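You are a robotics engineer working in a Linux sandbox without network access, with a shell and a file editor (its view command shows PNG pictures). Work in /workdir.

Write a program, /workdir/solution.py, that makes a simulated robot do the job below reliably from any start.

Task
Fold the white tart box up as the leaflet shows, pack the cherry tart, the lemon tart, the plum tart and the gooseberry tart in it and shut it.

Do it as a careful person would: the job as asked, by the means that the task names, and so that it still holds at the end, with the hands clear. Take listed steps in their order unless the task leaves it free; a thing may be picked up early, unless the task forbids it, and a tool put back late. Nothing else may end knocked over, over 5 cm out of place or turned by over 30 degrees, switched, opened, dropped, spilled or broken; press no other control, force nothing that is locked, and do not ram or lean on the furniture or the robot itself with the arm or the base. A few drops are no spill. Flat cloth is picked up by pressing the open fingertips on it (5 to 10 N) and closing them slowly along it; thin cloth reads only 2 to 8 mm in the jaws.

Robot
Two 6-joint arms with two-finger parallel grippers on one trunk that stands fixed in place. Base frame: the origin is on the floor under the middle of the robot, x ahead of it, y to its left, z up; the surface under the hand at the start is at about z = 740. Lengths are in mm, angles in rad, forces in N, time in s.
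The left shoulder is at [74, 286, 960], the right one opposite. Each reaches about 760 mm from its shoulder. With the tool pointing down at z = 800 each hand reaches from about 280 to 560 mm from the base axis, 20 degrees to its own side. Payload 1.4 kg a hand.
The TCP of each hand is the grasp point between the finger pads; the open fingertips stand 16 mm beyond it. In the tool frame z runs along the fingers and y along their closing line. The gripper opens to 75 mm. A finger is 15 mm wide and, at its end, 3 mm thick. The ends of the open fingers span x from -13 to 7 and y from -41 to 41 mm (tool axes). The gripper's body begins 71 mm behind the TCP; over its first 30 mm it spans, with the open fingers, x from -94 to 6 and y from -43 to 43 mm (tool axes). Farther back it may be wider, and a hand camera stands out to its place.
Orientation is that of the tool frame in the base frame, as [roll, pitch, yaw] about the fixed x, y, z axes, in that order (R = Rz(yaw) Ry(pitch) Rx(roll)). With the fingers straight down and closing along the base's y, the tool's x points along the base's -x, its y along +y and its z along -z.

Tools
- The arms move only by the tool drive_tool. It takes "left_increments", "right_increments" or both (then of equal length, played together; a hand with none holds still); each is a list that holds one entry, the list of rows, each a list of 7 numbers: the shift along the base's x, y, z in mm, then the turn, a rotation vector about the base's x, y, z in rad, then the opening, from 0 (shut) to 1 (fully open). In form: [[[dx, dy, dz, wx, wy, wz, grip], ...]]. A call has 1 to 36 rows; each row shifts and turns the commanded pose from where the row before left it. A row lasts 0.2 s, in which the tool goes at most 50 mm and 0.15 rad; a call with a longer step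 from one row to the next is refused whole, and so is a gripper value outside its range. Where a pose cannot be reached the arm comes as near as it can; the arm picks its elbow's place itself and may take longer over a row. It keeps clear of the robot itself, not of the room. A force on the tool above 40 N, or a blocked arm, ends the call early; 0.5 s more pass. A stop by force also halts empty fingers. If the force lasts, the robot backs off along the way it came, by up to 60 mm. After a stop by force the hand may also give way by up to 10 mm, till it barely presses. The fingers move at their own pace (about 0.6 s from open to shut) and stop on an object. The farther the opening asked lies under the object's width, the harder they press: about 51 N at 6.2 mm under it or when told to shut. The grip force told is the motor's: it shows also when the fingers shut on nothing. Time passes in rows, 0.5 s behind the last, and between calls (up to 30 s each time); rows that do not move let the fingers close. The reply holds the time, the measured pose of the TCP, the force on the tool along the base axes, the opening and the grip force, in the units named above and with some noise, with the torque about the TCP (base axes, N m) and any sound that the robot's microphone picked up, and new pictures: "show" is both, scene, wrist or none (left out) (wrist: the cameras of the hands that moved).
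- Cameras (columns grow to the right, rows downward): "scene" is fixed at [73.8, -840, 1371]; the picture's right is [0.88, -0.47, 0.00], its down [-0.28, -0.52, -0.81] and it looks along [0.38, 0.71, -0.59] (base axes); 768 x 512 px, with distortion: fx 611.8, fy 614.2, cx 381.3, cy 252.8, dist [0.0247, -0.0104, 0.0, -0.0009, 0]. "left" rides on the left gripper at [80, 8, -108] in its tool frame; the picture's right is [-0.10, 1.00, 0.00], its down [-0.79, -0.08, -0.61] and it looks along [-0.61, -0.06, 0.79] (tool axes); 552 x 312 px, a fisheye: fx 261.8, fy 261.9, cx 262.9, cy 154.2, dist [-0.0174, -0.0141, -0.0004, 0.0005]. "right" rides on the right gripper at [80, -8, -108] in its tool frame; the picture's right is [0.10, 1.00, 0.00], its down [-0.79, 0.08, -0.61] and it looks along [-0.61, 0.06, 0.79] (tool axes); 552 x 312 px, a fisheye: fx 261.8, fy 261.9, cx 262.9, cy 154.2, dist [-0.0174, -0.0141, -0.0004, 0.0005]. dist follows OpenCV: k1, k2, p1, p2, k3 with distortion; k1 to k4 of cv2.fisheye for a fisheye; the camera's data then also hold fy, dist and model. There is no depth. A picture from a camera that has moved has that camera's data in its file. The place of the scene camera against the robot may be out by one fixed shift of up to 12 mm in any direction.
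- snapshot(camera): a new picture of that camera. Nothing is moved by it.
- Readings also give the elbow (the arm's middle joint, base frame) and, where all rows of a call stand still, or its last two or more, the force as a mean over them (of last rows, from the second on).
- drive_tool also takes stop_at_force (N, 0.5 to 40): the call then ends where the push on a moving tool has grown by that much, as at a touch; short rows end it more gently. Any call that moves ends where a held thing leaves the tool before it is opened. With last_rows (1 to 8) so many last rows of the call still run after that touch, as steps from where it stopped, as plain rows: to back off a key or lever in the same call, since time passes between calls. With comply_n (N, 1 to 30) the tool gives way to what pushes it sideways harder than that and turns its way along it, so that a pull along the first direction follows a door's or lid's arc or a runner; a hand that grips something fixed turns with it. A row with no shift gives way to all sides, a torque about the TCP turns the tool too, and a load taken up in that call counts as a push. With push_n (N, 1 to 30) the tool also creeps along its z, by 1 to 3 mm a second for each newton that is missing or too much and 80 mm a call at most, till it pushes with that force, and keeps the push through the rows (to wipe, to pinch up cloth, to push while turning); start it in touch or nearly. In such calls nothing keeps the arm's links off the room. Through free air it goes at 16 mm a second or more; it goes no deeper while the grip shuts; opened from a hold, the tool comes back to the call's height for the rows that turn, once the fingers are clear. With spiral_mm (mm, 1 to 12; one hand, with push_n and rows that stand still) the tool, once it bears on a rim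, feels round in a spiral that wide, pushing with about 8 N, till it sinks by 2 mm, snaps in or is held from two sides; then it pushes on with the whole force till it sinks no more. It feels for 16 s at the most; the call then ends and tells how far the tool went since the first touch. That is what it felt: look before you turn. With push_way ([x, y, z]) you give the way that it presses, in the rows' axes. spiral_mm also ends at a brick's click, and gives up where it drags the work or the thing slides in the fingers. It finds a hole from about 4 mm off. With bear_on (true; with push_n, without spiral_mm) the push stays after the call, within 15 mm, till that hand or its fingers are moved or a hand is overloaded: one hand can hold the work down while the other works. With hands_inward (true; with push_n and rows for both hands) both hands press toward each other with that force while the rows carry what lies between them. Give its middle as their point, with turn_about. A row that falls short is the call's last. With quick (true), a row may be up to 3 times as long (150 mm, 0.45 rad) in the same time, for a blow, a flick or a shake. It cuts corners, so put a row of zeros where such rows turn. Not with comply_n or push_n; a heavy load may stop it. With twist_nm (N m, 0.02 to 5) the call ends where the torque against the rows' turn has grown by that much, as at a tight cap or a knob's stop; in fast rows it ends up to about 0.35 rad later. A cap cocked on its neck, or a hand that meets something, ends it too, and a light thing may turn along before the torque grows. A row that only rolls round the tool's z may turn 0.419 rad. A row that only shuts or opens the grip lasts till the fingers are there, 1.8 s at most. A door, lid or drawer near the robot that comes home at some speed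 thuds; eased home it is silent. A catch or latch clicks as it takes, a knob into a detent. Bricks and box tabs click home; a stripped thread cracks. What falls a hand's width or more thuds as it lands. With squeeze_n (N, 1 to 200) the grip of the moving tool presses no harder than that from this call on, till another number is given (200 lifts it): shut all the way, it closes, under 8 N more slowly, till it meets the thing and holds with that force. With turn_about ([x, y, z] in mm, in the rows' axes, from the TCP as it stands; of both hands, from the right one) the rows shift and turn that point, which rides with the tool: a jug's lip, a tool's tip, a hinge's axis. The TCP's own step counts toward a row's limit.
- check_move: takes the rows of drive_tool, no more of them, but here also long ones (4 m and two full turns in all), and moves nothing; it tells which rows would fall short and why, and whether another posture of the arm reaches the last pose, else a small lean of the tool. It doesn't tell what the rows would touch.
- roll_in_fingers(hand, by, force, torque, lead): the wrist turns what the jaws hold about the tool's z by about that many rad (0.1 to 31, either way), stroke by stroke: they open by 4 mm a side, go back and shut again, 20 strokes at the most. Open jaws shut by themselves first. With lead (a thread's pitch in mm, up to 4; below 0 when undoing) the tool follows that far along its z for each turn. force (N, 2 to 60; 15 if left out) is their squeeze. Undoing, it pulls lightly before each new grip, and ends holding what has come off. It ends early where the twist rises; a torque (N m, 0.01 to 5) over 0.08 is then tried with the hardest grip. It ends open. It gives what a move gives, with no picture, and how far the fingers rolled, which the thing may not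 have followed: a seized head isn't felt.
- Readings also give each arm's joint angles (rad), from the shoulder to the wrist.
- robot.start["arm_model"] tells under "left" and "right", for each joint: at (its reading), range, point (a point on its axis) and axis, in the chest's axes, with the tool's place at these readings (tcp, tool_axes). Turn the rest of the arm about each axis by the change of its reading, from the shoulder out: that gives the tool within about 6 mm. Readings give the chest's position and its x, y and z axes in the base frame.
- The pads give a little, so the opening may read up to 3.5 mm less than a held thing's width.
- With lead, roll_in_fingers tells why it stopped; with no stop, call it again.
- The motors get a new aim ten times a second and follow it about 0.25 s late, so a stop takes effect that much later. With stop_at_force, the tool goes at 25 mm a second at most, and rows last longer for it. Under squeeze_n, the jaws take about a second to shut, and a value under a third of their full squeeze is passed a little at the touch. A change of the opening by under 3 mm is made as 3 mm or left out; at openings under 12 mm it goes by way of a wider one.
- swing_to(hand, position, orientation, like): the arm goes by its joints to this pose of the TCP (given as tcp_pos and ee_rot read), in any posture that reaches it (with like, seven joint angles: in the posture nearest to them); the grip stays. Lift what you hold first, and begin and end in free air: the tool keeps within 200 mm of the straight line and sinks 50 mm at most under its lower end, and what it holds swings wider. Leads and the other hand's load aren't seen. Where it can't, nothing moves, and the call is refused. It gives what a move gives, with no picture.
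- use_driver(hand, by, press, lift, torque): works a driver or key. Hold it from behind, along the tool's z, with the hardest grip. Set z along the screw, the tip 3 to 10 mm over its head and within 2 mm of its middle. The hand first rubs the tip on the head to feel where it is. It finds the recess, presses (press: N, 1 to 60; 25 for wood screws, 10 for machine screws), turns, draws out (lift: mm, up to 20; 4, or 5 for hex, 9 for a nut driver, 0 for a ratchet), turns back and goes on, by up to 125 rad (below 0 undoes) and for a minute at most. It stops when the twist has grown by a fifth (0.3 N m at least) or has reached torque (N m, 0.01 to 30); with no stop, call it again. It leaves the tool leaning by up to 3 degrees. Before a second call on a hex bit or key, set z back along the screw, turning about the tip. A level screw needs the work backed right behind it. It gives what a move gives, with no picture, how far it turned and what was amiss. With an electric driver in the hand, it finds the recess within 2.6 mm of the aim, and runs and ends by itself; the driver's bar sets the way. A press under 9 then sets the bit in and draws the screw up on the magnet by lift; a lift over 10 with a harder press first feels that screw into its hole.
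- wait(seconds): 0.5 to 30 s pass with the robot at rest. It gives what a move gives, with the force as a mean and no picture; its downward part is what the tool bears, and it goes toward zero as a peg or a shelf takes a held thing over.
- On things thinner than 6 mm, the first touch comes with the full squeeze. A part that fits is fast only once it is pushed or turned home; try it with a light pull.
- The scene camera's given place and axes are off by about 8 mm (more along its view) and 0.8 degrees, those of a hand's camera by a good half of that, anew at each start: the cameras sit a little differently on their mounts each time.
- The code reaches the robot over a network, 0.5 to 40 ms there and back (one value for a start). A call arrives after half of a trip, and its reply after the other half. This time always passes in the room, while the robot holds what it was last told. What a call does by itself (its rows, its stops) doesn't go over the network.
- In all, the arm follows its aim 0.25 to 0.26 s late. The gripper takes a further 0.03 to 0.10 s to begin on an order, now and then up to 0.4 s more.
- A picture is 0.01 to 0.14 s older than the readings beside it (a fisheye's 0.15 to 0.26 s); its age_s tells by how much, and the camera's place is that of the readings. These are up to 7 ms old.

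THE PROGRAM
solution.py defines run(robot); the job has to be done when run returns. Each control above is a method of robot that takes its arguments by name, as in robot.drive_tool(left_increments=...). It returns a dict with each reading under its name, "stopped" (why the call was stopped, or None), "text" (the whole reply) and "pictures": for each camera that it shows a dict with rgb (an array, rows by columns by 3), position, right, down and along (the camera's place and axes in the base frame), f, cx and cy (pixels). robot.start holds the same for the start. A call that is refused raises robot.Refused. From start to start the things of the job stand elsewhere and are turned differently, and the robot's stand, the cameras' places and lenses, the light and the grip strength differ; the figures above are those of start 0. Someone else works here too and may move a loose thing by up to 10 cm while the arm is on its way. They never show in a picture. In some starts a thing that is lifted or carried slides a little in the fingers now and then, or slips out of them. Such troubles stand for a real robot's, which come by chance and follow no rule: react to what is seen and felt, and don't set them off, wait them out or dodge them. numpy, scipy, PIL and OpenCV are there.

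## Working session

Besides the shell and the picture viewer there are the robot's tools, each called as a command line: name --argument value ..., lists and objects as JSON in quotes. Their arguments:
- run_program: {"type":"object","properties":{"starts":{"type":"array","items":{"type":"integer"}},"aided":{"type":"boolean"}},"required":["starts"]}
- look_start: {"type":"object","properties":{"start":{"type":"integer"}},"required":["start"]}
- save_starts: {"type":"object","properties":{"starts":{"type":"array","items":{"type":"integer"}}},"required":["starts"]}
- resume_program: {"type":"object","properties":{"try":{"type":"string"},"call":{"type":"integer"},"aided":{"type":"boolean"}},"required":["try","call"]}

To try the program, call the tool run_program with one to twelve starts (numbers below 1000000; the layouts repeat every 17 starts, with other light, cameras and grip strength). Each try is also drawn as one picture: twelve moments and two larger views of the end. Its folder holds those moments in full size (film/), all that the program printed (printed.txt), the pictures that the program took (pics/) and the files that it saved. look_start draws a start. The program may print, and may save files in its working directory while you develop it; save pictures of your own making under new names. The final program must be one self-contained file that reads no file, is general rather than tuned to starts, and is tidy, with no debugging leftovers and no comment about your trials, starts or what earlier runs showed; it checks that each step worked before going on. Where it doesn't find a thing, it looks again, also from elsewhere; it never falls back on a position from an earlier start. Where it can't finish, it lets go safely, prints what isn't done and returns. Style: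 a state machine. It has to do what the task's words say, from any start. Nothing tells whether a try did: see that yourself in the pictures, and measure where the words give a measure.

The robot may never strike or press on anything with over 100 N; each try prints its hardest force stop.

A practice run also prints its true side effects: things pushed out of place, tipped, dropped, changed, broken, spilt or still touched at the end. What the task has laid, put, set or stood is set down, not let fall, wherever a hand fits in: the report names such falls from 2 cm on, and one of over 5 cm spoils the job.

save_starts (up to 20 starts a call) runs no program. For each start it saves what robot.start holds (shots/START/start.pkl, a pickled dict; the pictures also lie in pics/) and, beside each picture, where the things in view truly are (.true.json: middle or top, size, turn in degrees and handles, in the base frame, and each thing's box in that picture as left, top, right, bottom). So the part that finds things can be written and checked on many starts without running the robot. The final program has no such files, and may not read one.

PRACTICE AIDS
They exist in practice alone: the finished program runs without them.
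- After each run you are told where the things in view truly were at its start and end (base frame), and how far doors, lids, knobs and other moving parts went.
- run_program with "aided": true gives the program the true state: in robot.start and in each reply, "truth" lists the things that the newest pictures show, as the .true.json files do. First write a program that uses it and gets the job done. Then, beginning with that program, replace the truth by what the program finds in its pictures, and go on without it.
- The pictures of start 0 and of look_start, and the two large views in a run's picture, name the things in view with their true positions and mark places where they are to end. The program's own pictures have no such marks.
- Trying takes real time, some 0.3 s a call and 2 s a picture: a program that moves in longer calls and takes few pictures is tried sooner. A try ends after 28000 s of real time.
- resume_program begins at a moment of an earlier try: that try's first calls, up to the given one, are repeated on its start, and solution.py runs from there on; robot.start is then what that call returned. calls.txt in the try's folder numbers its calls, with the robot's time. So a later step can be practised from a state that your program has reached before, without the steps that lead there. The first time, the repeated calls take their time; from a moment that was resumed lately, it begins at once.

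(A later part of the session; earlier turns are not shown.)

run_program --starts '[200,201,202,203,204,205,206,207,208,209]'

```text
start 200: the program ran to its end; ended at 1951 s after 892 calls; force stops 0; side effects: none; picture: runs/114_start200/film.png
truly, at the start (base frame, mm): white tart box middle [366.0, 30.0, 741.0], turned -178.0 degrees; cherry tart middle [486.0, 382.0, 750.0], turned -74.0 degrees; white tart box inside top [366.0, 28.0, 743.0], turned -178.0 degrees; lemon tart middle [306.0, 267.0, 750.0], turned 4.0 degrees; plum tart middle [325.0, -473.0, 750.0], turned -168.0 degrees; gooseberry tart middle [413.0, -368.0, 750.0], turned 69.0 degrees; white tart box front wall middle [362.0, 142.0, 741.0], turned to -0.0 degrees (shut 90.0, open 0.0); white tart box right front ear middle [255.0, 138.0, 741.0], turned to -0.0 degrees (shut 90.0, open 0.0); white tart box wall top middle [361.0, 171.0, 741.0], turned to -0.0 degrees (shut 90.0, open 0.0); white tart box right side middle [259.0, 26.0, 741.0], turned to -0.0 degrees (shut 90.0, open 0.0); white tart box inner wall middle [360.0, 199.0, 741.0], turned to -0.0 degrees (shut 90.0, open 0.0); white tart box right lid wing middle [277.0, -196.0, 741.0], turned to 0.0 degrees (shut 90.0, open 0.0); white tart box right back ear middle [263.0, -86.0, 741.0], turned to 0.0 degrees (shut 90.0, open 0.0); white tart box lid middle [373.0, -190.0, 741.0], turned to 0.0 degrees (shut 90.0, open 0.0); white tart box back wall middle [370.0, -83.0, 741.0], turned to -0.0 degrees (shut 90.0, open 0.0); white tart box left front ear middle [469.0, 146.0, 741.0], turned to -0.0 degrees (shut 90.0, open 0.0)
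truly, at the end (base frame, mm): white tart box middle [379.0, 11.0, 741.0], turned -175.0 degrees; white tart box wall top middle [371.0, 94.0, 793.0], turned to 88.4 degrees (shut 90.0, open 0.0); white tart box right back ear middle [334.0, -77.0, 767.0], turned to 89.4 degrees (shut 90.0, open 0.0); white tart box front wall middle [371.0, 97.0, 767.0], turned to 89.4 degrees (shut 90.0, open 0.0); white tart box inner wall middle [372.0, 90.0, 768.0], turned to 90.8 degrees (shut 90.0, open 0.0); white tart box lid flap middle [372.0, 86.0, 772.0], turned to 87.3 degrees (shut 90.0, open 0.0); white tart box back wall middle [387.0, -76.0, 767.0], turned to 87.5 degrees (shut 90.0, open 0.0); white tart box right lid wing middle [302.0, 0.0, 773.0], turned to 87.8 degrees (shut 90.0, open 0.0); white tart box lid middle [380.0, 4.0, 793.0], turned to 92.3 degrees (shut 90.0, open 0.0); white tart box right side middle [298.0, 3.0, 767.0], turned to 89.2 degrees (shut 90.0, open 0.0)
truly, parts that move: white tart box front wall turns from 90 (shut) to 0 (open) degrees: -0 at the start, -0.8 to 91.3 on the way, 89.4 at the end; white tart box right front ear turns from 90 (shut) to 0 (open) degrees: -0 at the start, -2.9 to 152.5 on the way, 89.6 at the end; white tart box wall top turns from 90 (shut) to 0 (open) degrees: -0 at the start, -1.5 to 90.2 on the way, 88.4 at the end; white tart box right side turns from 90 (shut) to 0 (open) degrees: -0 at the start, -0 to 135.9 on the way, 89.2 at the end; white tart box inner wall turns from 90 (shut) to 0 (open) degrees: -0 at the start, -0 to 136.2 on the way, 90.8 at the end; white tart box right lid wing turns from 90 (shut) to 0 (open) degrees: 0 at the start, 0 to 149.6 on the way, 87.8 at the end; white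 tart box right back ear turns from 90 (shut) to 0 (open) degrees: 0 at the start, -2.9 to 151.4 on the way, 89.4 at the end; white tart box lid turns from 90 (shut) to 0 (open) degrees: 0 at the start, -7.7 to 92.3 on the way, 92.3 at the end
The box is folded, packed and shut.

start 201: the program ran to its end; ended at 1778 s after 862 calls; force stops 0; side effects: none; picture: runs/114_start201/film.png
truly, at the start (base frame, mm): white tart box middle [415.0, 49.0, 741.0], turned 170.0 degrees; cherry tart middle [439.0, 442.0, 750.0], turned 147.0 degrees; white tart box inside top [414.0, 47.0, 743.0], turned 170.0 degrees; lemon tart middle [543.0, 374.0, 750.0], turned -117.0 degrees; plum tart middle [332.0, -359.0, 750.0], turned -134.0 degrees; gooseberry tart middle [640.0, -308.0, 750.0], turned 64.0 degrees; white tart box right front ear middle [330.0, 179.0, 741.0], turned to -0.0 degrees (shut 90.0, open 0.0); white tart box right side middle [309.0, 68.0, 741.0], turned to -0.0 degrees (shut 90.0, open 0.0); white tart box front wall middle [435.0, 159.0, 741.0], turned to -0.0 degrees (shut 90.0, open 0.0); white tart box wall top middle [440.0, 187.0, 741.0], turned to -0.0 degrees (shut 90.0, open 0.0); white tart box inner wall middle [445.0, 215.0, 741.0], turned to -0.0 degrees (shut 90.0, open 0.0); white tart box lid flap middle [356.0, -268.0, 741.0], turned to 0.0 degrees (shut 90.0, open 0.0); white tart box right back ear middle [289.0, -42.0, 741.0], turned to 0.0 degrees (shut 90.0, open 0.0); white tart box back wall middle [394.0, -62.0, 741.0], turned to -0.0 degrees (shut 90.0, open 0.0); white tart box left front ear middle [540.0, 140.0, 741.0], turned to -0.0 degrees (shut 90.0, open 0.0); white tart box left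 side middle [520.0, 29.0, 741.0], turned to -0.0 degrees (shut 90.0, open 0.0)
truly, at the end (base frame, mm): white tart box middle [382.0, -4.0, 741.0], turned -178.0 degrees; white tart box right back ear middle [332.0, -90.0, 767.0], turned to 89.4 degrees (shut 90.0, open 0.0); white tart box back wall middle [385.0, -92.0, 767.0], turned to 87.5 degrees (shut 90.0, open 0.0); white tart box wall top middle [378.0, 79.0, 793.0], turned to 88.7 degrees (shut 90.0, open 0.0); white tart box front wall middle [378.0, 82.0, 767.0], turned to 89.4 degrees (shut 90.0, open 0.0); white tart box inner wall middle [378.0, 75.0, 767.0], turned to 90.5 degrees (shut 90.0, open 0.0); white tart box lid flap middle [379.0, 71.0, 771.0], turned to 87.0 degrees (shut 90.0, open 0.0); white tart box right lid wing middle [304.0, -11.0, 772.0], turned to 87.9 degrees (shut 90.0, open 0.0); white tart box lid middle [382.0, -12.0, 792.0], turned to 92.6 degrees (shut 90.0, open 0.0); white tart box right side middle [300.0, -8.0, 767.0], turned to 89.3 degrees (shut 90.0, open 0.0)
truly, parts that move: white tart box right front ear turns from 90 (shut) to 0 (open) degrees: -0 at the start, -0.1 to 152 on the way, 89.6 at the end; white tart box right side turns from 90 (shut) to 0 (open) degrees: -0 at the start, -0 to 134 on the way, 89.3 at the end; white tart box front wall turns from 90 (shut) to 0 (open) degrees: -0 at the start, -0.2 to 90.6 on the way, 89.4 at the end; white tart box wall top turns from 90 (shut) to 0 (open) degrees: -0 at the start, -0.1 to 90.4 on the way, 88.7 at the end; white tart box inner wall turns from 90 (shut) to 0 (open) degrees: -0 at the start, -0 to 127 on the way, 90.5 at the end; white tart box lid flap turns from 90 (shut) to 0 (open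) degrees: 0 at the start, 0 to 110 on the way, 87 at the end; white tart box right back ear turns from 90 (shut) to 0 (open) degrees: 0 at the start, 0 to 151.7 on the way, 89.4 at the end; white tart box back wall turns from 90 (shut) to 0 (open) degrees: -0 at the start, -1 to 90.5 on the way, 87.5 at the end
The box is folded, packed and shut.

start 202: the program ran to its end; ended at 1962 s after 903 calls; force stops 0; side effects: none; picture: runs/114_start202/film.png
truly, at the start (base frame, mm): white tart box middle [340.0, 121.0, 741.0], turned 165.0 degrees; cherry tart middle [421.0, 389.0, 750.0], turned 89.0 degrees; white tart box inside top [339.0, 119.0, 743.0], turned 165.0 degrees; lemon tart middle [333.0, 401.0, 750.0], turned 114.0 degrees; plum tart middle [515.0, -316.0, 750.0], turned -91.0 degrees; gooseberry tart middle [324.0, -411.0, 750.0], turned -37.0 degrees; white tart box right side middle [236.0, 148.0, 741.0], turned to -0.0 degrees (shut 90.0, open 0.0); white tart box right front ear middle [265.0, 256.0, 741.0], turned to -0.0 degrees (shut 90.0, open 0.0); white tart box front wall middle [368.0, 229.0, 741.0], turned to -0.0 degrees (shut 90.0, open 0.0); white tart box wall top middle [375.0, 257.0, 741.0], turned to -0.0 degrees (shut 90.0, open 0.0); white tart box right back ear middle [208.0, 39.0, 741.0], turned to 0.0 degrees (shut 90.0, open 0.0); white tart box back wall middle [312.0, 12.0, 741.0], turned to -0.0 degrees (shut 90.0, open 0.0); white tart box inner wall middle [382.0, 285.0, 741.0], turned to -0.0 degrees (shut 90.0, open 0.0); white tart box left side middle [444.0, 94.0, 741.0], turned to -0.0 degrees (shut 90.0, open 0.0); white tart box left front ear middle [472.0, 203.0, 741.0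], turned to -0.0 degrees (shut 90.0, open 0.0); white tart box left back ear middle [415.0, -14.0, 741.0], turned to 0.0 degrees (shut 90.0, open 0.0)
truly, at the end (base frame, mm): white tart box middle [376.0, 32.0, 741.0], turned 179.0 degrees; white tart box wall top middle [377.0, 116.0, 793.0], turned to 85.1 degrees (shut 90.0, open 0.0); white tart box front wall middle [377.0, 119.0, 767.0], turned to 89.5 degrees (shut 90.0, open 0.0); white tart box inner wall middle [377.0, 112.0, 768.0], turned to 94.1 degrees (shut 90.0, open 0.0); white tart box lid flap middle [377.0, 108.0, 771.0], turned to 87.1 degrees (shut 90.0, open 0.0); white tart box back wall middle [375.0, -55.0, 767.0], turned to 87.5 degrees (shut 90.0, open 0.0); white tart box right side middle [294.0, 33.0, 767.0], turned to 89.3 degrees (shut 90.0, open 0.0); white tart box right lid wing middle [298.0, 29.0, 772.0], turned to 87.9 degrees (shut 90.0, open 0.0); white tart box lid middle [376.0, 25.0, 792.0], turned to 92.6 degrees (shut 90.0, open 0.0)
truly, parts that move: white tart box right side turns from 90 (shut) to 0 (open) degrees: -0 at the start, -0 to 135.6 on the way, 89.3 at the end; white tart box right front ear turns from 90 (shut) to 0 (open) degrees: -0 at the start, -2.4 to 152.7 on the way, 89.6 at the end; white tart box front wall turns from 90 (shut) to 0 (open) degrees: -0 at the start, -0.6 to 90.6 on the way, 89.5 at the end; white tart box wall top turns from 90 (shut) to 0 (open) degrees: -0 at the start, -0.1 to 86.9 on the way, 85.1 at the end; white tart box right back ear turns from 90 (shut) to 0 (open) degrees: 0 at the start, -2.4 to 152.2 on the way, 89.5 at the end; white tart box back wall turns from 90 (shut) to 0 (open) degrees: -0 at the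 start, -0.8 to 90.5 on the way, 87.5 at the end; white tart box inner wall turns from 90 (shut) to 0 (open) degrees: -0 at the start, -0 to 135.5 on the way, 94.1 at the end; white tart box left side turns from 90 (shut) to 0 (open) degrees: -0 at the start, -0 to 136.6 on the way, 90.1 at the end
The box is folded, packed and shut.

start 203: the program ran to its end; ended at 1745 s after 832 calls; force stops 0; side effects: none; picture: runs/114_start203/film.png
truly, at the start (base frame, mm): white tart box middle [396.0, 222.0, 741.0], turned 165.0 degrees; cherry tart middle [537.0, 492.0, 750.0], turned 75.0 degrees; white tart box inside top [395.0, 220.0, 743.0], turned 165.0 degrees; lemon tart middle [290.0, 438.0, 750.0], turned 157.0 degrees; plum tart middle [393.0, -265.0, 750.0], turned 60.0 degrees; gooseberry tart middle [598.0, -164.0, 750.0], turned -82.0 degrees; white tart box lid flap middle [311.0, -88.0, 741.0], turned to 0.0 degrees (shut 90.0, open 0.0); white tart box right lid wing middle [243.0, 33.0, 741.0], turned to 0.0 degrees (shut 90.0, open 0.0); white tart box lid middle [338.0, 11.0, 741.0], turned to 0.0 degrees (shut 90.0, open 0.0); white tart box left lid wing middle [430.0, -18.0, 741.0], turned to 0.0 degrees (shut 90.0, open 0.0); white tart box back wall middle [366.0, 114.0, 741.0], turned to -0.0 degrees (shut 90.0, open 0.0); white tart box right back ear middle [263.0, 143.0, 741.0], turned to 0.0 degrees (shut 90.0, open 0.0); white tart box right front ear middle [322.0, 359.0, 741.0], turned to -0.0 degrees (shut 90.0, open 0.0); white tart box left back ear middle [469.0, 86.0, 741.0], turned to 0.0 degrees (shut 90.0, open 0.0); white tart box inner wall middle [440.0, 386.0, 741.0], turned to -0.0 degrees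 (shut 90.0, open 0.0); white tart box right side middle [292.0, 250.0, 741.0], turned to -0.0 degrees (shut 90.0, open 0.0)
truly, at the end (base frame, mm): white tart box middle [389.0, 15.0, 741.0], turned -177.0 degrees; white tart box wall top middle [385.0, 99.0, 793.0], turned to 85.8 degrees (shut 90.0, open 0.0); white tart box front wall middle [385.0, 102.0, 767.0], turned to 89.4 degrees (shut 90.0, open 0.0); white tart box right back ear middle [339.0, -71.0, 767.0], turned to 89.5 degrees (shut 90.0, open 0.0); white tart box inner wall middle [385.0, 95.0, 768.0], turned to 93.4 degrees (shut 90.0, open 0.0); white tart box lid flap middle [385.0, 90.0, 771.0], turned to 87.1 degrees (shut 90.0, open 0.0); white tart box back wall middle [393.0, -72.0, 767.0], turned to 87.5 degrees (shut 90.0, open 0.0); white tart box right side middle [307.0, 11.0, 767.0], turned to 89.3 degrees (shut 90.0, open 0.0); white tart box right lid wing middle [311.0, 8.0, 772.0], turned to 87.9 degrees (shut 90.0, open 0.0); white tart box lid middle [389.0, 8.0, 792.0], turned to 92.6 degrees (shut 90.0, open 0.0)
truly, parts that move: white tart box lid flap turns from 90 (shut) to 0 (open) degrees: 0 at the start, 0 to 112.3 on the way, 87.1 at the end; white tart box right lid wing turns from 90 (shut) to 0 (open) degrees: 0 at the start, 0 to 146.4 on the way, 87.9 at the end; white tart box lid turns from 90 (shut) to 0 (open) degrees: 0 at the start, -4.4 to 92.6 on the way, 92.6 at the end; white tart box left lid wing turns from 90 (shut) to 0 (open) degrees: 0 at the start, 0 to 158.5 on the way, 89.4 at the end; white tart box back wall turns from 90 (shut) to 0 (open) degrees: -0 at the start, -0.4 to 90.5 on the way, 87.5 at the end; white tart box right back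 ear turns from 90 (shut) to 0 (open) degrees: 0 at the start, -1.5 to 150.9 on the way, 89.5 at the end; white tart box right front ear turns from 90 (shut) to 0 (open) degrees: -0 at the start, -1.5 to 152.6 on the way, 89.6 at the end; white tart box left back ear turns from 90 (shut) to 0 (open) degrees: 0 at the start, -2.1 to 151.6 on the way, 89.5 at the end
The box is folded, packed and shut.

start 204: the program ran to its end; ended at 1973 s after 1006 calls; force stops 0; side effects: none; picture: runs/114_start204/film.png
truly, at the start (base frame, mm): white tart box middle [400.0, -35.0, 741.0], turned 166.0 degrees; cherry tart middle [277.0, 249.0, 750.0], turned 91.0 degrees; white tart box inside top [400.0, -37.0, 743.0], turned 166.0 degrees; lemon tart middle [389.0, 315.0, 750.0], turned 48.0 degrees; plum tart middle [322.0, -435.0, 750.0], turned 148.0 degrees; gooseberry tart middle [442.0, -520.0, 750.0], turned 14.0 degrees; white tart box lid middle [349.0, -248.0, 741.0], turned to 0.0 degrees (shut 90.0, open 0.0); white tart box right lid wing middle [254.0, -229.0, 741.0], turned to 0.0 degrees (shut 90.0, open 0.0); white tart box right front ear middle [322.0, 99.0, 741.0], turned to -0.0 degrees (shut 90.0, open 0.0); white tart box right side middle [296.0, -10.0, 741.0], turned to -0.0 degrees (shut 90.0, open 0.0); white tart box lid flap middle [325.0, -348.0, 741.0], turned to 0.0 degrees (shut 90.0, open 0.0); white tart box back wall middle [374.0, -144.0, 741.0], turned to -0.0 degrees (shut 90.0, open 0.0); white tart box right back ear middle [270.0, -119.0, 741.0], turned to 0.0 degrees (shut 90.0, open 0.0); white tart box left lid wing middle [442.0, -274.0, 741.0], turned to 0.0 degrees (shut 90.0, open 0.0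); white tart box front wall middle [426.0, 74.0, 741.0], turned to -0.0 degrees (shut 90.0, open 0.0); white tart box wall top middle [433.0, 102.0, 741.0], turned to -0.0 degrees (shut 90.0, open 0.0)
truly, at the end (base frame, mm): white tart box wall top middle [388.0, 82.0, 793.0], turned to 81.5 degrees (shut 90.0, open 0.0); white tart box front wall middle [387.0, 85.0, 767.0], turned to 89.5 degrees (shut 90.0, open 0.0); white tart box inner wall middle [388.0, 78.0, 768.0], turned to 97.6 degrees (shut 90.0, open 0.0); white tart box lid flap middle [388.0, 73.0, 770.0], turned to 86.8 degrees (shut 90.0, open 0.0); white tart box back wall middle [392.0, -89.0, 767.0], turned to 87.6 degrees (shut 90.0, open 0.0); white tart box right side middle [308.0, -4.0, 767.0], turned to 89.3 degrees (shut 90.0, open 0.0); white tart box right lid wing middle [312.0, -8.0, 772.0], turned to 87.9 degrees (shut 90.0, open 0.0); white tart box lid middle [390.0, -9.0, 792.0], turned to 92.9 degrees (shut 90.0, open 0.0)
truly, parts that move: white tart box lid turns from 90 (shut) to 0 (open) degrees: 0 at the start, -3.6 to 92.9 on the way, 92.9 at the end; white tart box right lid wing turns from 90 (shut) to 0 (open) degrees: 0 at the start, 0 to 145.6 on the way, 87.9 at the end; white tart box right front ear turns from 90 (shut) to 0 (open) degrees: -0 at the start, -0.1 to 151.9 on the way, 89.6 at the end; white tart box right side turns from 90 (shut) to 0 (open) degrees: -0 at the start, -0 to 134.1 on the way, 89.3 at the end; white tart box lid flap turns from 90 (shut) to 0 (open) degrees: 0 at the start, 0 to 111.4 on the way, 86.8 at the end; white tart box back wall turns from 90 (shut) to 0 (open) degrees: -0 at the start, -0.7 to 90.5 on the way, 87.6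 at the end; white tart box right back ear turns from 90 (shut) to 0 (open) degrees: 0 at the start, -0.1 to 151.3 on the way, 89.6 at the end; white tart box left lid wing turns from 90 (shut) to 0 (open) degrees: 0 at the start, -0.2 to 152.7 on the way, 87.9 at the end
The box is folded, packed and shut.

start 205: the program ran to its end; ended at 1762 s after 842 calls; force stops 0; side effects: none; picture: runs/114_start205/film.png
truly, at the start (base frame, mm): white tart box middle [403.0, -16.0, 741.0], turned -144.0 degrees; cherry tart middle [388.0, 229.0, 750.0], turned 53.0 degrees; white tart box inside top [404.0, -17.0, 743.0], turned -144.0 degrees; lemon tart middle [663.0, 286.0, 750.0], turned -63.0 degrees; plum tart middle [396.0, -387.0, 750.0], turned 173.0 degrees; gooseberry tart middle [533.0, -503.0, 750.0], turned -99.0 degrees; white tart box wall top middle [320.0, 98.0, 741.0], turned to -0.0 degrees (shut 90.0, open 0.0); white tart box front wall middle [337.0, 75.0, 741.0], turned to -0.0 degrees (shut 90.0, open 0.0); white tart box inner wall middle [303.0, 121.0, 741.0], turned to -0.0 degrees (shut 90.0, open 0.0); white tart box right front ear middle [250.0, 12.0, 741.0], turned to -0.0 degrees (shut 90.0, open 0.0); white tart box left front ear middle [423.0, 138.0, 741.0], turned to -0.0 degrees (shut 90.0, open 0.0); white tart box right side middle [316.0, -79.0, 741.0], turned to -0.0 degrees (shut 90.0, open 0.0); white tart box right back ear middle [382.0, -169.0, 741.0], turned to 0.0 degrees (shut 90.0, open 0.0); white tart box left side middle [489.0, 47.0, 741.0], turned to -0.0 degrees (shut 90.0, open 0.0); white tart box back wall middle [469.0, -107.0, 741.0], turned to -0.0 degrees (shut 90.0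, open 0.0); white tart box right lid wing middle [456.0, -253.0, 741.0], turned to 0.0 degrees (shut 90.0, open 0.0)
truly, at the end (base frame, mm): white tart box wall top middle [384.0, 109.0, 793.0], turned to 88.0 degrees (shut 90.0, open 0.0); white tart box front wall middle [384.0, 113.0, 767.0], turned to 89.4 degrees (shut 90.0, open 0.0); white tart box inner wall middle [384.0, 106.0, 768.0], turned to 91.2 degrees (shut 90.0, open 0.0); white tart box lid flap middle [384.0, 101.0, 772.0], turned to 87.2 degrees (shut 90.0, open 0.0); white tart box right back ear middle [329.0, -57.0, 767.0], turned to 89.5 degrees (shut 90.0, open 0.0); white tart box back wall middle [382.0, -62.0, 767.0], turned to 87.5 degrees (shut 90.0, open 0.0); white tart box right side middle [301.0, 27.0, 767.0], turned to 89.3 degrees (shut 90.0, open 0.0); white tart box right lid wing middle [305.0, 23.0, 773.0], turned to 87.8 degrees (shut 90.0, open 0.0); white tart box lid middle [383.0, 19.0, 793.0], turned to 92.4 degrees (shut 90.0, open 0.0)
truly, parts that move: white tart box wall top turns from 90 (shut) to 0 (open) degrees: -0 at the start, -0.1 to 89.8 on the way, 88 at the end; white tart box front wall turns from 90 (shut) to 0 (open) degrees: -0 at the start, -0 to 90.8 on the way, 89.4 at the end; white tart box inner wall turns from 90 (shut) to 0 (open) degrees: -0 at the start, -0 to 136 on the way, 91.2 at the end; white tart box right front ear turns from 90 (shut) to 0 (open) degrees: -0 at the start, -0.7 to 151.9 on the way, 89.6 at the end; white tart box left front ear turns from 90 (shut) to 0 (open) degrees: -0 at the start, -3.9 to 151.5 on the way, 89.6 at the end; white tart box right side turns from 90 (shut) to 0 (open) degrees: -0 at the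 start, -0 to 134.5 on the way, 89.3 at the end; white tart box right back ear turns from 90 (shut) to 0 (open) degrees: 0 at the start, -0.7 to 151.3 on the way, 89.5 at the end; white tart box left side turns from 90 (shut) to 0 (open) degrees: -0 at the start, -0 to 136.5 on the way, 89.3 at the end
The box is folded, packed and shut.

start 206: the program ran to its end; ended at 1744 s after 862 calls; force stops 0; side effects: none; picture: runs/114_start206/film.png
truly, at the start (base frame, mm): white tart box middle [396.0, 153.0, 741.0], turned -174.0 degrees; cherry tart middle [507.0, 485.0, 750.0], turned 120.0 degrees; white tart box inside top [396.0, 152.0, 743.0], turned -174.0 degrees; lemon tart middle [518.0, 394.0, 750.0], turned -88.0 degrees; plum tart middle [448.0, -249.0, 750.0], turned -151.0 degrees; gooseberry tart middle [342.0, -296.0, 750.0], turned -133.0 degrees; white tart box right back ear middle [301.0, 31.0, 741.0], turned to 0.0 degrees (shut 90.0, open 0.0); white tart box right lid wing middle [322.0, -78.0, 741.0], turned to 0.0 degrees (shut 90.0, open 0.0); white tart box back wall middle [407.0, 42.0, 741.0], turned to -0.0 degrees (shut 90.0, open 0.0); white tart box lid middle [418.0, -65.0, 741.0], turned to 0.0 degrees (shut 90.0, open 0.0); white tart box right side middle [289.0, 142.0, 741.0], turned to -0.0 degrees (shut 90.0, open 0.0); white tart box lid flap middle [429.0, -167.0, 741.0], turned to 0.0 degrees (shut 90.0, open 0.0); white tart box left lid wing middle [515.0, -58.0, 741.0], turned to 0.0 degrees (shut 90.0, open 0.0); white tart box left back ear middle [514.0, 53.0, 741.0], turned to 0.0 degrees (shut 90.0, open 0.0); white tart box inner wall middle [379.0, 322.0, 741.0], turned to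 -0.0 degrees (shut 90.0, open 0.0); white tart box right front ear middle [278.0, 254.0, 741.0], turned to -0.0 degrees (shut 90.0, open 0.0)
truly, at the end (base frame, mm): white tart box back wall middle [395.0, -95.0, 767.0], turned to 87.5 degrees (shut 90.0, open 0.0); white tart box wall top middle [383.0, 76.0, 793.0], turned to 88.4 degrees (shut 90.0, open 0.0); white tart box front wall middle [383.0, 79.0, 767.0], turned to 89.4 degrees (shut 90.0, open 0.0); white tart box inner wall middle [384.0, 72.0, 768.0], turned to 90.8 degrees (shut 90.0, open 0.0); white tart box lid flap middle [384.0, 67.0, 772.0], turned to 87.5 degrees (shut 90.0, open 0.0); white tart box right lid wing middle [312.0, -17.0, 773.0], turned to 87.8 degrees (shut 90.0, open 0.0); white tart box lid middle [390.0, -15.0, 793.0], turned to 92.2 degrees (shut 90.0, open 0.0); white tart box right side middle [307.0, -13.0, 767.0], turned to 89.2 degrees (shut 90.0, open 0.0)
truly, parts that move: white tart box right back ear turns from 90 (shut) to 0 (open) degrees: 0 at the start, -1.3 to 151.6 on the way, 89.4 at the end; white tart box right lid wing turns from 90 (shut) to 0 (open) degrees: 0 at the start, 0 to 149 on the way, 87.8 at the end; white tart box back wall turns from 90 (shut) to 0 (open) degrees: -0 at the start, -0.2 to 90.5 on the way, 87.5 at the end; white tart box lid turns from 90 (shut) to 0 (open) degrees: 0 at the start, -3.6 to 92.2 on the way, 92.2 at the end; white tart box right side turns from 90 (shut) to 0 (open) degrees: -0 at the start, -0 to 135 on the way, 89.2 at the end; white tart box lid flap turns from 90 (shut) to 0 (open) degrees: 0 at the start, 0 to 112.1 on the way, 87.5 at the end; white tart box left lid wing turns from 90 (shut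) to 0 (open) degrees: 0 at the start, 0 to 148.8 on the way, 88.5 at the end; white tart box left back ear turns from 90 (shut) to 0 (open) degrees: 0 at the start, -2.5 to 151.4 on the way, 89.4 at the end
The box is folded, packed and shut.

start 207: the program ran to its end; ended at 2014 s after 1155 calls; force stops 0; side effects: none; picture: runs/114_start207/film.png
truly, at the start (base frame, mm): white tart box middle [397.0, -11.0, 741.0], turned 150.0 degrees; cherry tart middle [326.0, 274.0, 750.0], turned 111.0 degrees; white tart box inside top [396.0, -13.0, 743.0], turned 150.0 degrees; lemon tart middle [484.0, 353.0, 750.0], turned 47.0 degrees; plum tart middle [375.0, -460.0, 750.0], turned 68.0 degrees; gooseberry tart middle [444.0, -302.0, 750.0], turned -10.0 degrees; white tart box right front ear middle [361.0, 140.0, 741.0], turned to -0.0 degrees (shut 90.0, open 0.0); white tart box right side middle [304.0, 43.0, 741.0], turned to 0.0 degrees (shut 90.0, open 0.0); white tart box front wall middle [454.0, 86.0, 741.0], turned to -0.0 degrees (shut 90.0, open 0.0); white tart box wall top middle [468.0, 111.0, 741.0], turned to -0.0 degrees (shut 90.0, open 0.0); white tart box back wall middle [340.0, -108.0, 741.0], turned to -0.0 degrees (shut 90.0, open 0.0); white tart box inner wall middle [483.0, 135.0, 741.0], turned to -0.0 degrees (shut 90.0, open 0.0); white tart box lid middle [285.0, -200.0, 741.0], turned to 0.0 degrees (shut 90.0, open 0.0); white tart box right back ear middle [248.0, -53.0, 741.0], turned to 0.0 degrees (shut 90.0, open 0.0); white tart box right lid wing middle [200.0, -154.0, 741.0], turned to 0.0 degrees (shut 90.0, open 0.0); white tart box left back ear middle [432.0, -162.0, 741.0], turned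 to 0.0 degrees (shut 90.0, open 0.0)
truly, at the end (base frame, mm): white tart box middle [387.0, -12.0, 741.0], turned -179.0 degrees; cherry tart middle [353.0, -52.0, 753.0], turned -174.0 degrees; white tart box inside top [387.0, -14.0, 743.0], turned -179.0 degrees; lemon tart middle [415.0, 13.0, 753.0], turned -110.0 degrees; plum tart middle [623.0, -53.0, 750.0], turned 172.0 degrees; gooseberry tart middle [353.0, 10.0, 753.0], turned -40.0 degrees; white tart box lid flap middle [391.0, -220.0, 931.0], turned to 54.9 degrees (shut 90.0, open 0.0); white tart box right lid wing middle [312.0, -169.0, 858.0], turned to 85.7 degrees (shut 90.0, open 0.0); white tart box lid middle [391.0, -181.0, 844.0], turned to 12.4 degrees (shut 90.0, open 0.0); white tart box wall top middle [385.0, 72.0, 793.0], turned to 86.4 degrees (shut 90.0, open 0.0); white tart box right back ear middle [335.0, -96.0, 767.0], turned to 90.0 degrees (shut 90.0, open 0.0); white tart box back wall middle [389.0, -117.0, 759.0], turned to 43.4 degrees (shut 90.0, open 0.0); white tart box front wall middle [385.0, 75.0, 767.0], turned to 89.4 degrees (shut 90.0, open 0.0); white tart box inner wall middle [385.0, 68.0, 768.0], turned to 92.8 degrees (shut 90.0, open 0.0); white tart box left back ear middle [442.0, -94.0, 767.0], turned to 90.4 degrees (shut 90.0, open 0.0); white tart box right side middle [305.0, -14.0, 767.0], turned to 89.0 degrees (shut 90.0, open 0.0)
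truly, parts that move: white tart box right front ear turns from 90 (shut) to 0 (open) degrees: -0 at the start, -1.1 to 152.3 on the way, 89.6 at the end; white tart box right side turns from 90 (shut) to 0 (open) degrees: 0 at the start, 0 to 134.8 on the way, 89 at the end; white tart box front wall turns from 90 (shut) to 0 (open) degrees: -0 at the start, -0.7 to 90.6 on the way, 89.4 at the end; white tart box wall top turns from 90 (shut) to 0 (open) degrees: -0 at the start, -0.1 to 88 on the way, 86.4 at the end; white tart box back wall turns from 90 (shut) to 0 (open) degrees: -0 at the start, -0.8 to 43.4 on the way, 43.4 at the end; white tart box inner wall turns from 90 (shut) to 0 (open) degrees: -0 at the start, -0 to 122.4 on the way, 92.8 at the end; white tart box lid turns from 90 (shut) to 0 (open) degrees: 0 at the start, -3.4 to 27.9 on the way, 12.4 at the end; white tart box right back ear turns from 90 (shut) to 0 (open) degrees: 0 at the start, -1.1 to 151.6 on the way, 90 at the end
Stopped: could not find the tarts. Not done: pack the tarts, shut the lid.

start 208: the program ran to its end; ended at 1858 s after 990 calls; force stops 0; side effects: none; picture: runs/114_start208/film.png
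truly, at the start (base frame, mm): white tart box middle [512.0, 156.0, 741.0], turned 170.0 degrees; cherry tart middle [384.0, 476.0, 750.0], turned -158.0 degrees; white tart box inside top [512.0, 154.0, 743.0], turned 170.0 degrees; lemon tart middle [701.0, 379.0, 750.0], turned 97.0 degrees; plum tart middle [406.0, -256.0, 750.0], turned 76.0 degrees; gooseberry tart middle [349.0, -337.0, 750.0], turned -92.0 degrees; white tart box right side middle [407.0, 175.0, 741.0], turned to -0.0 degrees (shut 90.0, open 0.0); white tart box right front ear middle [427.0, 285.0, 741.0], turned to -0.0 degrees (shut 90.0, open 0.0); white tart box right lid wing middle [378.0, -46.0, 741.0], turned to 0.0 degrees (shut 90.0, open 0.0); white tart box right back ear middle [388.0, 65.0, 741.0], turned to 0.0 degrees (shut 90.0, open 0.0); white tart box front wall middle [532.0, 266.0, 741.0], turned to -0.0 degrees (shut 90.0, open 0.0); white tart box wall top middle [537.0, 295.0, 741.0], turned to -0.0 degrees (shut 90.0, open 0.0); white tart box lid middle [474.0, -60.0, 741.0], turned to 0.0 degrees (shut 90.0, open 0.0); white tart box inner wall middle [542.0, 323.0, 741.0], turned to -0.0 degrees (shut 90.0, open 0.0); white tart box lid flap middle [456.0, -161.0, 741.0], turned to 0.0 degrees (shut 90.0, open 0.0); white tart box back wall middle [493.0, 45.0, 741.0], turned to -0.0 degrees (shut 90.0, open 0.0)
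truly, at the end (base frame, mm): white tart box middle [371.0, 22.0, 741.0], turned -177.0 degrees; white tart box wall top middle [367.0, 105.0, 793.0], turned to 90.3 degrees (shut 90.0, open 0.0); white tart box front wall middle [367.0, 109.0, 767.0], turned to 89.4 degrees (shut 90.0, open 0.0); white tart box inner wall middle [367.0, 102.0, 767.0], turned to 88.9 degrees (shut 90.0, open 0.0); white tart box lid flap middle [367.0, 97.0, 772.0], turned to 87.3 degrees (shut 90.0, open 0.0); white tart box back wall middle [375.0, -66.0, 767.0], turned to 87.5 degrees (shut 90.0, open 0.0); white tart box right side middle [289.0, 18.0, 767.0], turned to 89.4 degrees (shut 90.0, open 0.0); white tart box right lid wing middle [294.0, 15.0, 773.0], turned to 87.9 degrees (shut 90.0, open 0.0); white tart box lid middle [371.0, 15.0, 793.0], turned to 92.3 degrees (shut 90.0, open 0.0)
truly, parts that move: white tart box right side turns from 90 (shut) to 0 (open) degrees: -0 at the start, -0.1 to 134.3 on the way, 89.4 at the end; white tart box right front ear turns from 90 (shut) to 0 (open) degrees: -0 at the start, -0.3 to 151.4 on the way, 89.6 at the end; white tart box right lid wing turns from 90 (shut) to 0 (open) degrees: 0 at the start, 0 to 152.4 on the way, 87.9 at the end; white tart box right back ear turns from 90 (shut) to 0 (open) degrees: 0 at the start, -0.3 to 151.4 on the way, 89.4 at the end; white tart box front wall turns from 90 (shut) to 0 (open) degrees: -0 at the start, -0.7 to 90.6 on the way, 89.4 at the end; white tart box wall top turns from 90 (shut) to 0 (open) degrees: -0 at the start, -0.7 to 91.7 on the way, 90.3 at the end; white tart box lid turns from 90 (shut) to 0 (open) degrees: 0 at the start, -6.3 to 92.3 on the way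, 92.3 at the end; white tart box inner wall turns from 90 (shut) to 0 (open) degrees: -0 at the start, -0 to 136.1 on the way, 88.9 at the end
The box is folded, packed and shut.

start 209: the program ran to its end; ended at 2013 s after 1013 calls; force stops 0; side effects: none; picture: runs/114_start209/film.png
truly, at the start (base frame, mm): white tart box middle [480.0, -38.0, 741.0], turned -174.0 degrees; cherry tart middle [453.0, 383.0, 750.0], turned -130.0 degrees; white tart box inside top [480.0, -40.0, 743.0], turned -174.0 degrees; lemon tart middle [583.0, 246.0, 750.0], turned 121.0 degrees; plum tart middle [340.0, -350.0, 750.0], turned 123.0 degrees; gooseberry tart middle [588.0, -476.0, 750.0], turned -50.0 degrees; white tart box right front ear middle [362.0, 63.0, 741.0], turned to -0.0 degrees (shut 90.0, open 0.0); white tart box inner wall middle [463.0, 131.0, 741.0], turned to -0.0 degrees (shut 90.0, open 0.0); white tart box wall top middle [466.0, 102.0, 741.0], turned to -0.0 degrees (shut 90.0, open 0.0); white tart box front wall middle [469.0, 74.0, 741.0], turned to -0.0 degrees (shut 90.0, open 0.0); white tart box right side middle [373.0, -49.0, 741.0], turned to -0.0 degrees (shut 90.0, open 0.0); white tart box left front ear middle [576.0, 84.0, 741.0], turned to -0.0 degrees (shut 90.0, open 0.0); white tart box right back ear middle [384.0, -160.0, 741.0], turned to 0.0 degrees (shut 90.0, open 0.0); white tart box left side middle [587.0, -28.0, 741.0], turned to -0.0 degrees (shut 90.0, open 0.0); white tart box right lid wing middle [405.0, -269.0, 741.0], turned to 0.0 degrees (shut 90.0, open 0.0); white tart box back wall middle [491.0, -150.0, 741.0], turned to -0.0 degrees (shut 90.0, open 0.0)
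truly, at the end (base frame, mm): white tart box middle [390.0, 0.0, 741.0], turned 175.0 degrees; white tart box wall top middle [397.0, 83.0, 793.0], turned to 81.6 degrees (shut 90.0, open 0.0); white tart box front wall middle [397.0, 86.0, 767.0], turned to 89.5 degrees (shut 90.0, open 0.0); white tart box inner wall middle [396.0, 79.0, 768.0], turned to 97.5 degrees (shut 90.0, open 0.0); white tart box lid flap middle [396.0, 75.0, 769.0], turned to 86.4 degrees (shut 90.0, open 0.0); white tart box back wall middle [382.0, -88.0, 767.0], turned to 87.6 degrees (shut 90.0, open 0.0); white tart box right side middle [308.0, 7.0, 767.0], turned to 89.4 degrees (shut 90.0, open 0.0); white tart box right lid wing middle [312.0, 2.0, 771.0], turned to 87.9 degrees (shut 90.0, open 0.0); white tart box lid middle [389.0, -7.0, 791.0], turned to 93.3 degrees (shut 90.0, open 0.0)
truly, parts that move: white tart box right front ear turns from 90 (shut) to 0 (open) degrees: -0 at the start, -0 to 151.7 on the way, 89.6 at the end; white tart box inner wall turns from 90 (shut) to 0 (open) degrees: -0 at the start, -0 to 107.2 on the way, 97.5 at the end; white tart box wall top turns from 90 (shut) to 0 (open) degrees: -0 at the start, -0.2 to 104 on the way, 81.6 at the end; white tart box front wall turns from 90 (shut) to 0 (open) degrees: -0 at the start, -0.3 to 91.4 on the way, 89.5 at the end; white tart box right side turns from 90 (shut) to 0 (open) degrees: -0 at the start, -0 to 130.4 on the way, 89.4 at the end; white tart box left front ear turns from 90 (shut) to 0 (open) degrees: -0 at the start, -0 to 151.8 on the way, 89.6 at the end; white tart box right back ear turns from 90 (shut) to 0 (open) degrees: 0 at the start, 0 to 151.2 on the way, 89.4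 at the end; white tart box left side turns from 90 (shut) to 0 (open) degrees: -0 at the start, -0 to 134 on the way, 89.4 at the end
The box is folded, packed and shut.
```

View /workdir/runs/114_start207/film.png

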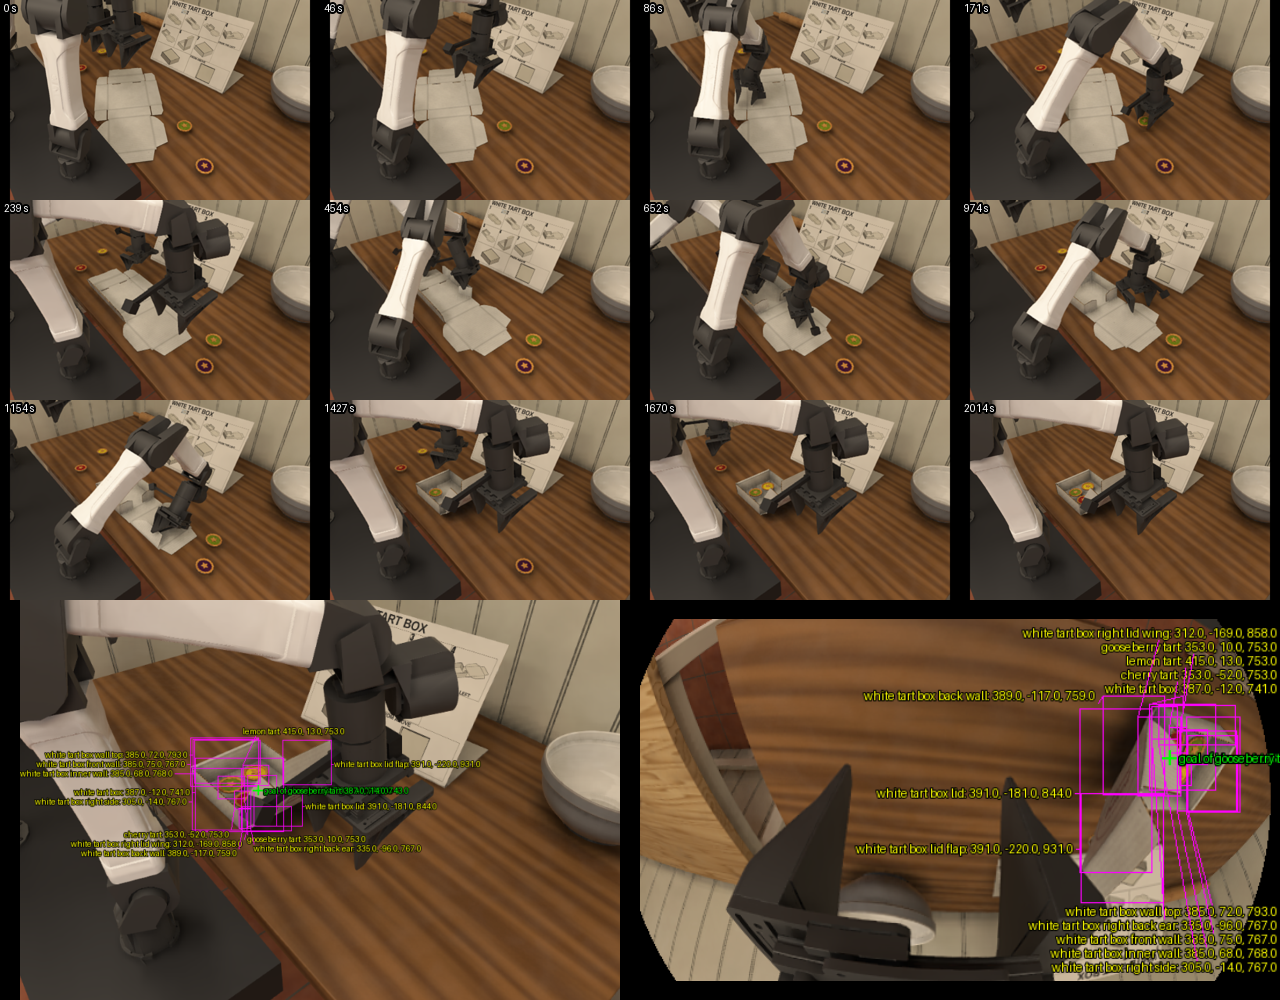

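```bash
cd /workdir/runs/114_start207; ls | head; ls pics | wc -l; ls pics | tail -5; grep -n "left the tool\|stopp" calls.txt | cut -c1-200 | tail; sed -n '700,703p' calls.txt | cut -c1-250
```

```text
calls.txt
film
film.png
pics
printed.txt
solution.py
458
992_left.png
996_left.json
996_left.png
997_right.json
997_right.png
700 1487.3 s drive_tool
701 1488.1 s drive_tool
702 1488.9 s drive_tool
703 1488.9 s snapshot
```

```bash
cd /workdir/runs/114_start207; python - <<'E'
import glob,re,cv2,numpy as np
P=sorted(glob.glob('pics/*.png'),key=lambda p:int(re.findall(r'\d+',p)[0]))
P=[p for p in P if int(re.findall(r'\d+',p)[0])>690]
print(len(P),[p[5:-4] for p in P[:50]])
E
cat pics/997_right.json | head -c 600; grep -n snapshot calls.txt | sed -n '95,150p' | awk '{printf "%s ", $1}'
```

```text
150 ['695_right', '715_left', '719_left', '724_left', '734_left', '747_left', '754_right', '759_right', '783_left', '787_left', '788_right', '792_left', '793_right', '797_left', '798_right', '802_left', '803_right', '807_left', '808_right', '812_left', '813_right', '817_left', '818_right', '825_left', '829_left', '830_right', '835_left', '836_right', '840_left', '841_right', '845_left', '846_right', '850_left', '851_right', '855_left', '856_right', '860_left', '861_right', '868_left', '872_left', '873_right', '877_left', '878_right', '882_left', '883_right', '887_left', '888_right', '892_left', '893_right', '897_left']
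{"position": [247.6, -291.7, 1150.6], "right": [-0.515, 0.8411, -0.1649], "down": [0.5562, 0.4742, 0.6825], "along": [0.6523, 0.2598, -0.7121], "f": 261.8, "cx": 262.9, "cy": 154.2, "fy": 261.9, "dist": [-0.0174, -0.0141, -0.0004, 0.0005], "model": "fisheye", "age_s": 0.199}751:751 755:755 756:756 760:760 761:761 768:768 772:772 773:773 777:777 778:778 782:782 783:783 787:787 788:788 792:792 793:793 797:797 798:798 802:802 803:803 810:810 814:814 815:815 819:819 820:820 824:824 825:825 829:829 830:830 834:834 835:835 839:839 840:840 844:844 845:845 852:852 857:857 866:866 880:880 884:884 890:890 894:894 895:895 899:899 900:900 904:904 905:905 909:909 910:910 914:914 915:915 919:919 920:920 924:924 925:925 932:932 
```

```bash
cd /workdir/runs/114_start207; python - <<'E'
import cv2,numpy as np
N=['788_right','793_right','798_right','803_right','808_right','813_right','818_right','813_right','787_left','802_left','812_left','817_left']
N=['788_right','793_right','803_right','813_right','818_right','787_left','802_left','812_left','817_left']
I=[cv2.putText(cv2.imread('pics/%s.png'%n),n,(5,20),0,0.6,(0,255,255),2) for n in N]
cv2.imwrite('/workdir/w/m.png',np.vstack([np.hstack(I[i:i+3]) for i in (0,3,6)]))
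E
```

```text
(no output)
```

View /workdir/w/m.png

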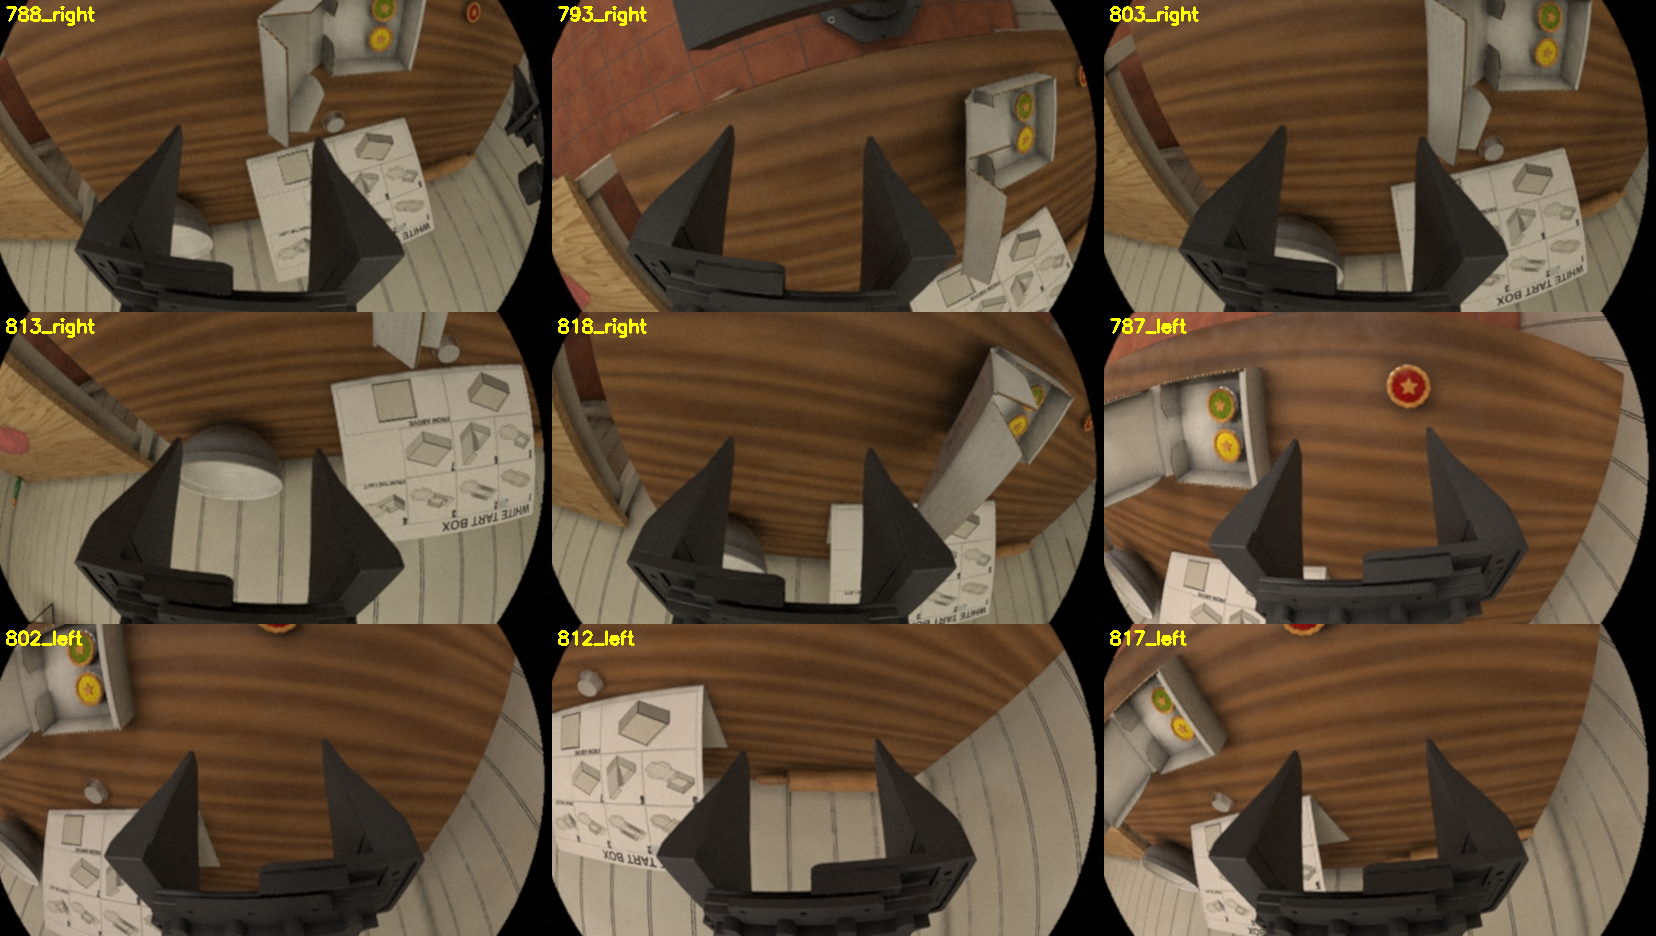

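```bash
cd /workdir/w; cp devrun.py ../solution.py; cat ../solution.py
```

```text
import sys; sys.path.insert(0,'/workdir/w')
from harness import *
def run(robot):
    j=fresh(robot); j.work(); finish(j)
```

run_program --starts '[207]' --aided true

```text
start 207: the program ran to its end; ended at 1763 s after 866 calls; force stops 0; side effects: none; picture: runs/115_start207/film.png
truly, at the start (base frame, mm): white tart box middle [397.0, -11.0, 741.0], turned 150.0 degrees; cherry tart middle [326.0, 274.0, 750.0], turned 111.0 degrees; white tart box inside top [396.0, -13.0, 743.0], turned 150.0 degrees; lemon tart middle [484.0, 353.0, 750.0], turned 47.0 degrees; plum tart middle [375.0, -460.0, 750.0], turned 68.0 degrees; gooseberry tart middle [444.0, -302.0, 750.0], turned -10.0 degrees; white tart box right front ear middle [361.0, 140.0, 741.0], turned to -0.0 degrees (shut 90.0, open 0.0); white tart box right side middle [304.0, 43.0, 741.0], turned to 0.0 degrees (shut 90.0, open 0.0); white tart box front wall middle [454.0, 86.0, 741.0], turned to -0.0 degrees (shut 90.0, open 0.0); white tart box wall top middle [468.0, 111.0, 741.0], turned to -0.0 degrees (shut 90.0, open 0.0); white tart box back wall middle [340.0, -108.0, 741.0], turned to -0.0 degrees (shut 90.0, open 0.0); white tart box inner wall middle [483.0, 135.0, 741.0], turned to -0.0 degrees (shut 90.0, open 0.0); white tart box lid middle [285.0, -200.0, 741.0], turned to 0.0 degrees (shut 90.0, open 0.0); white tart box right back ear middle [248.0, -53.0, 741.0], turned to 0.0 degrees (shut 90.0, open 0.0); white tart box right lid wing middle [200.0, -154.0, 741.0], turned to 0.0 degrees (shut 90.0, open 0.0); white tart box left back ear middle [432.0, -162.0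, 741.0], turned to 0.0 degrees (shut 90.0, open 0.0)
truly, at the end (base frame, mm): white tart box middle [368.0, 7.0, 741.0], turned 174.0 degrees; white tart box wall top middle [376.0, 90.0, 793.0], turned to 88.2 degrees (shut 90.0, open 0.0); white tart box front wall middle [376.0, 93.0, 767.0], turned to 89.4 degrees (shut 90.0, open 0.0); white tart box inner wall middle [375.0, 86.0, 768.0], turned to 91.0 degrees (shut 90.0, open 0.0); white tart box lid flap middle [375.0, 82.0, 771.0], turned to 87.1 degrees (shut 90.0, open 0.0); white tart box right back ear middle [307.0, -71.0, 767.0], turned to 89.5 degrees (shut 90.0, open 0.0); white tart box back wall middle [359.0, -81.0, 767.0], turned to 87.5 degrees (shut 90.0, open 0.0); white tart box right side middle [286.0, 15.0, 767.0], turned to 89.3 degrees (shut 90.0, open 0.0); white tart box right lid wing middle [290.0, 10.0, 772.0], turned to 88.6 degrees (shut 90.0, open 0.0); white tart box lid middle [367.0, 0.0, 792.0], turned to 92.6 degrees (shut 90.0, open 0.0)
truly, parts that move: white tart box right front ear turns from 90 (shut) to 0 (open) degrees: -0 at the start, -0 to 152.4 on the way, 89.6 at the end; white tart box right side turns from 90 (shut) to 0 (open) degrees: 0 at the start, 0 to 134.1 on the way, 89.3 at the end; white tart box front wall turns from 90 (shut) to 0 (open) degrees: -0 at the start, -0.1 to 90.9 on the way, 89.4 at the end; white tart box wall top turns from 90 (shut) to 0 (open) degrees: -0 at the start, -0.1 to 90 on the way, 88.2 at the end; white tart box back wall turns from 90 (shut) to 0 (open) degrees: -0 at the start, -0.6 to 90.5 on the way, 87.5 at the end; white tart box inner wall turns from 90 (shut) to 0 (open) degrees: -0 at the start, -0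 to 134.9 on the way, 91 at the end; white tart box lid turns from 90 (shut) to 0 (open) degrees: 0 at the start, -3.7 to 92.6 on the way, 92.6 at the end; white tart box right back ear turns from 90 (shut) to 0 (open) degrees: 0 at the start, -0.7 to 151.4 on the way, 89.5 at the end
The box is folded, packed and shut.
```

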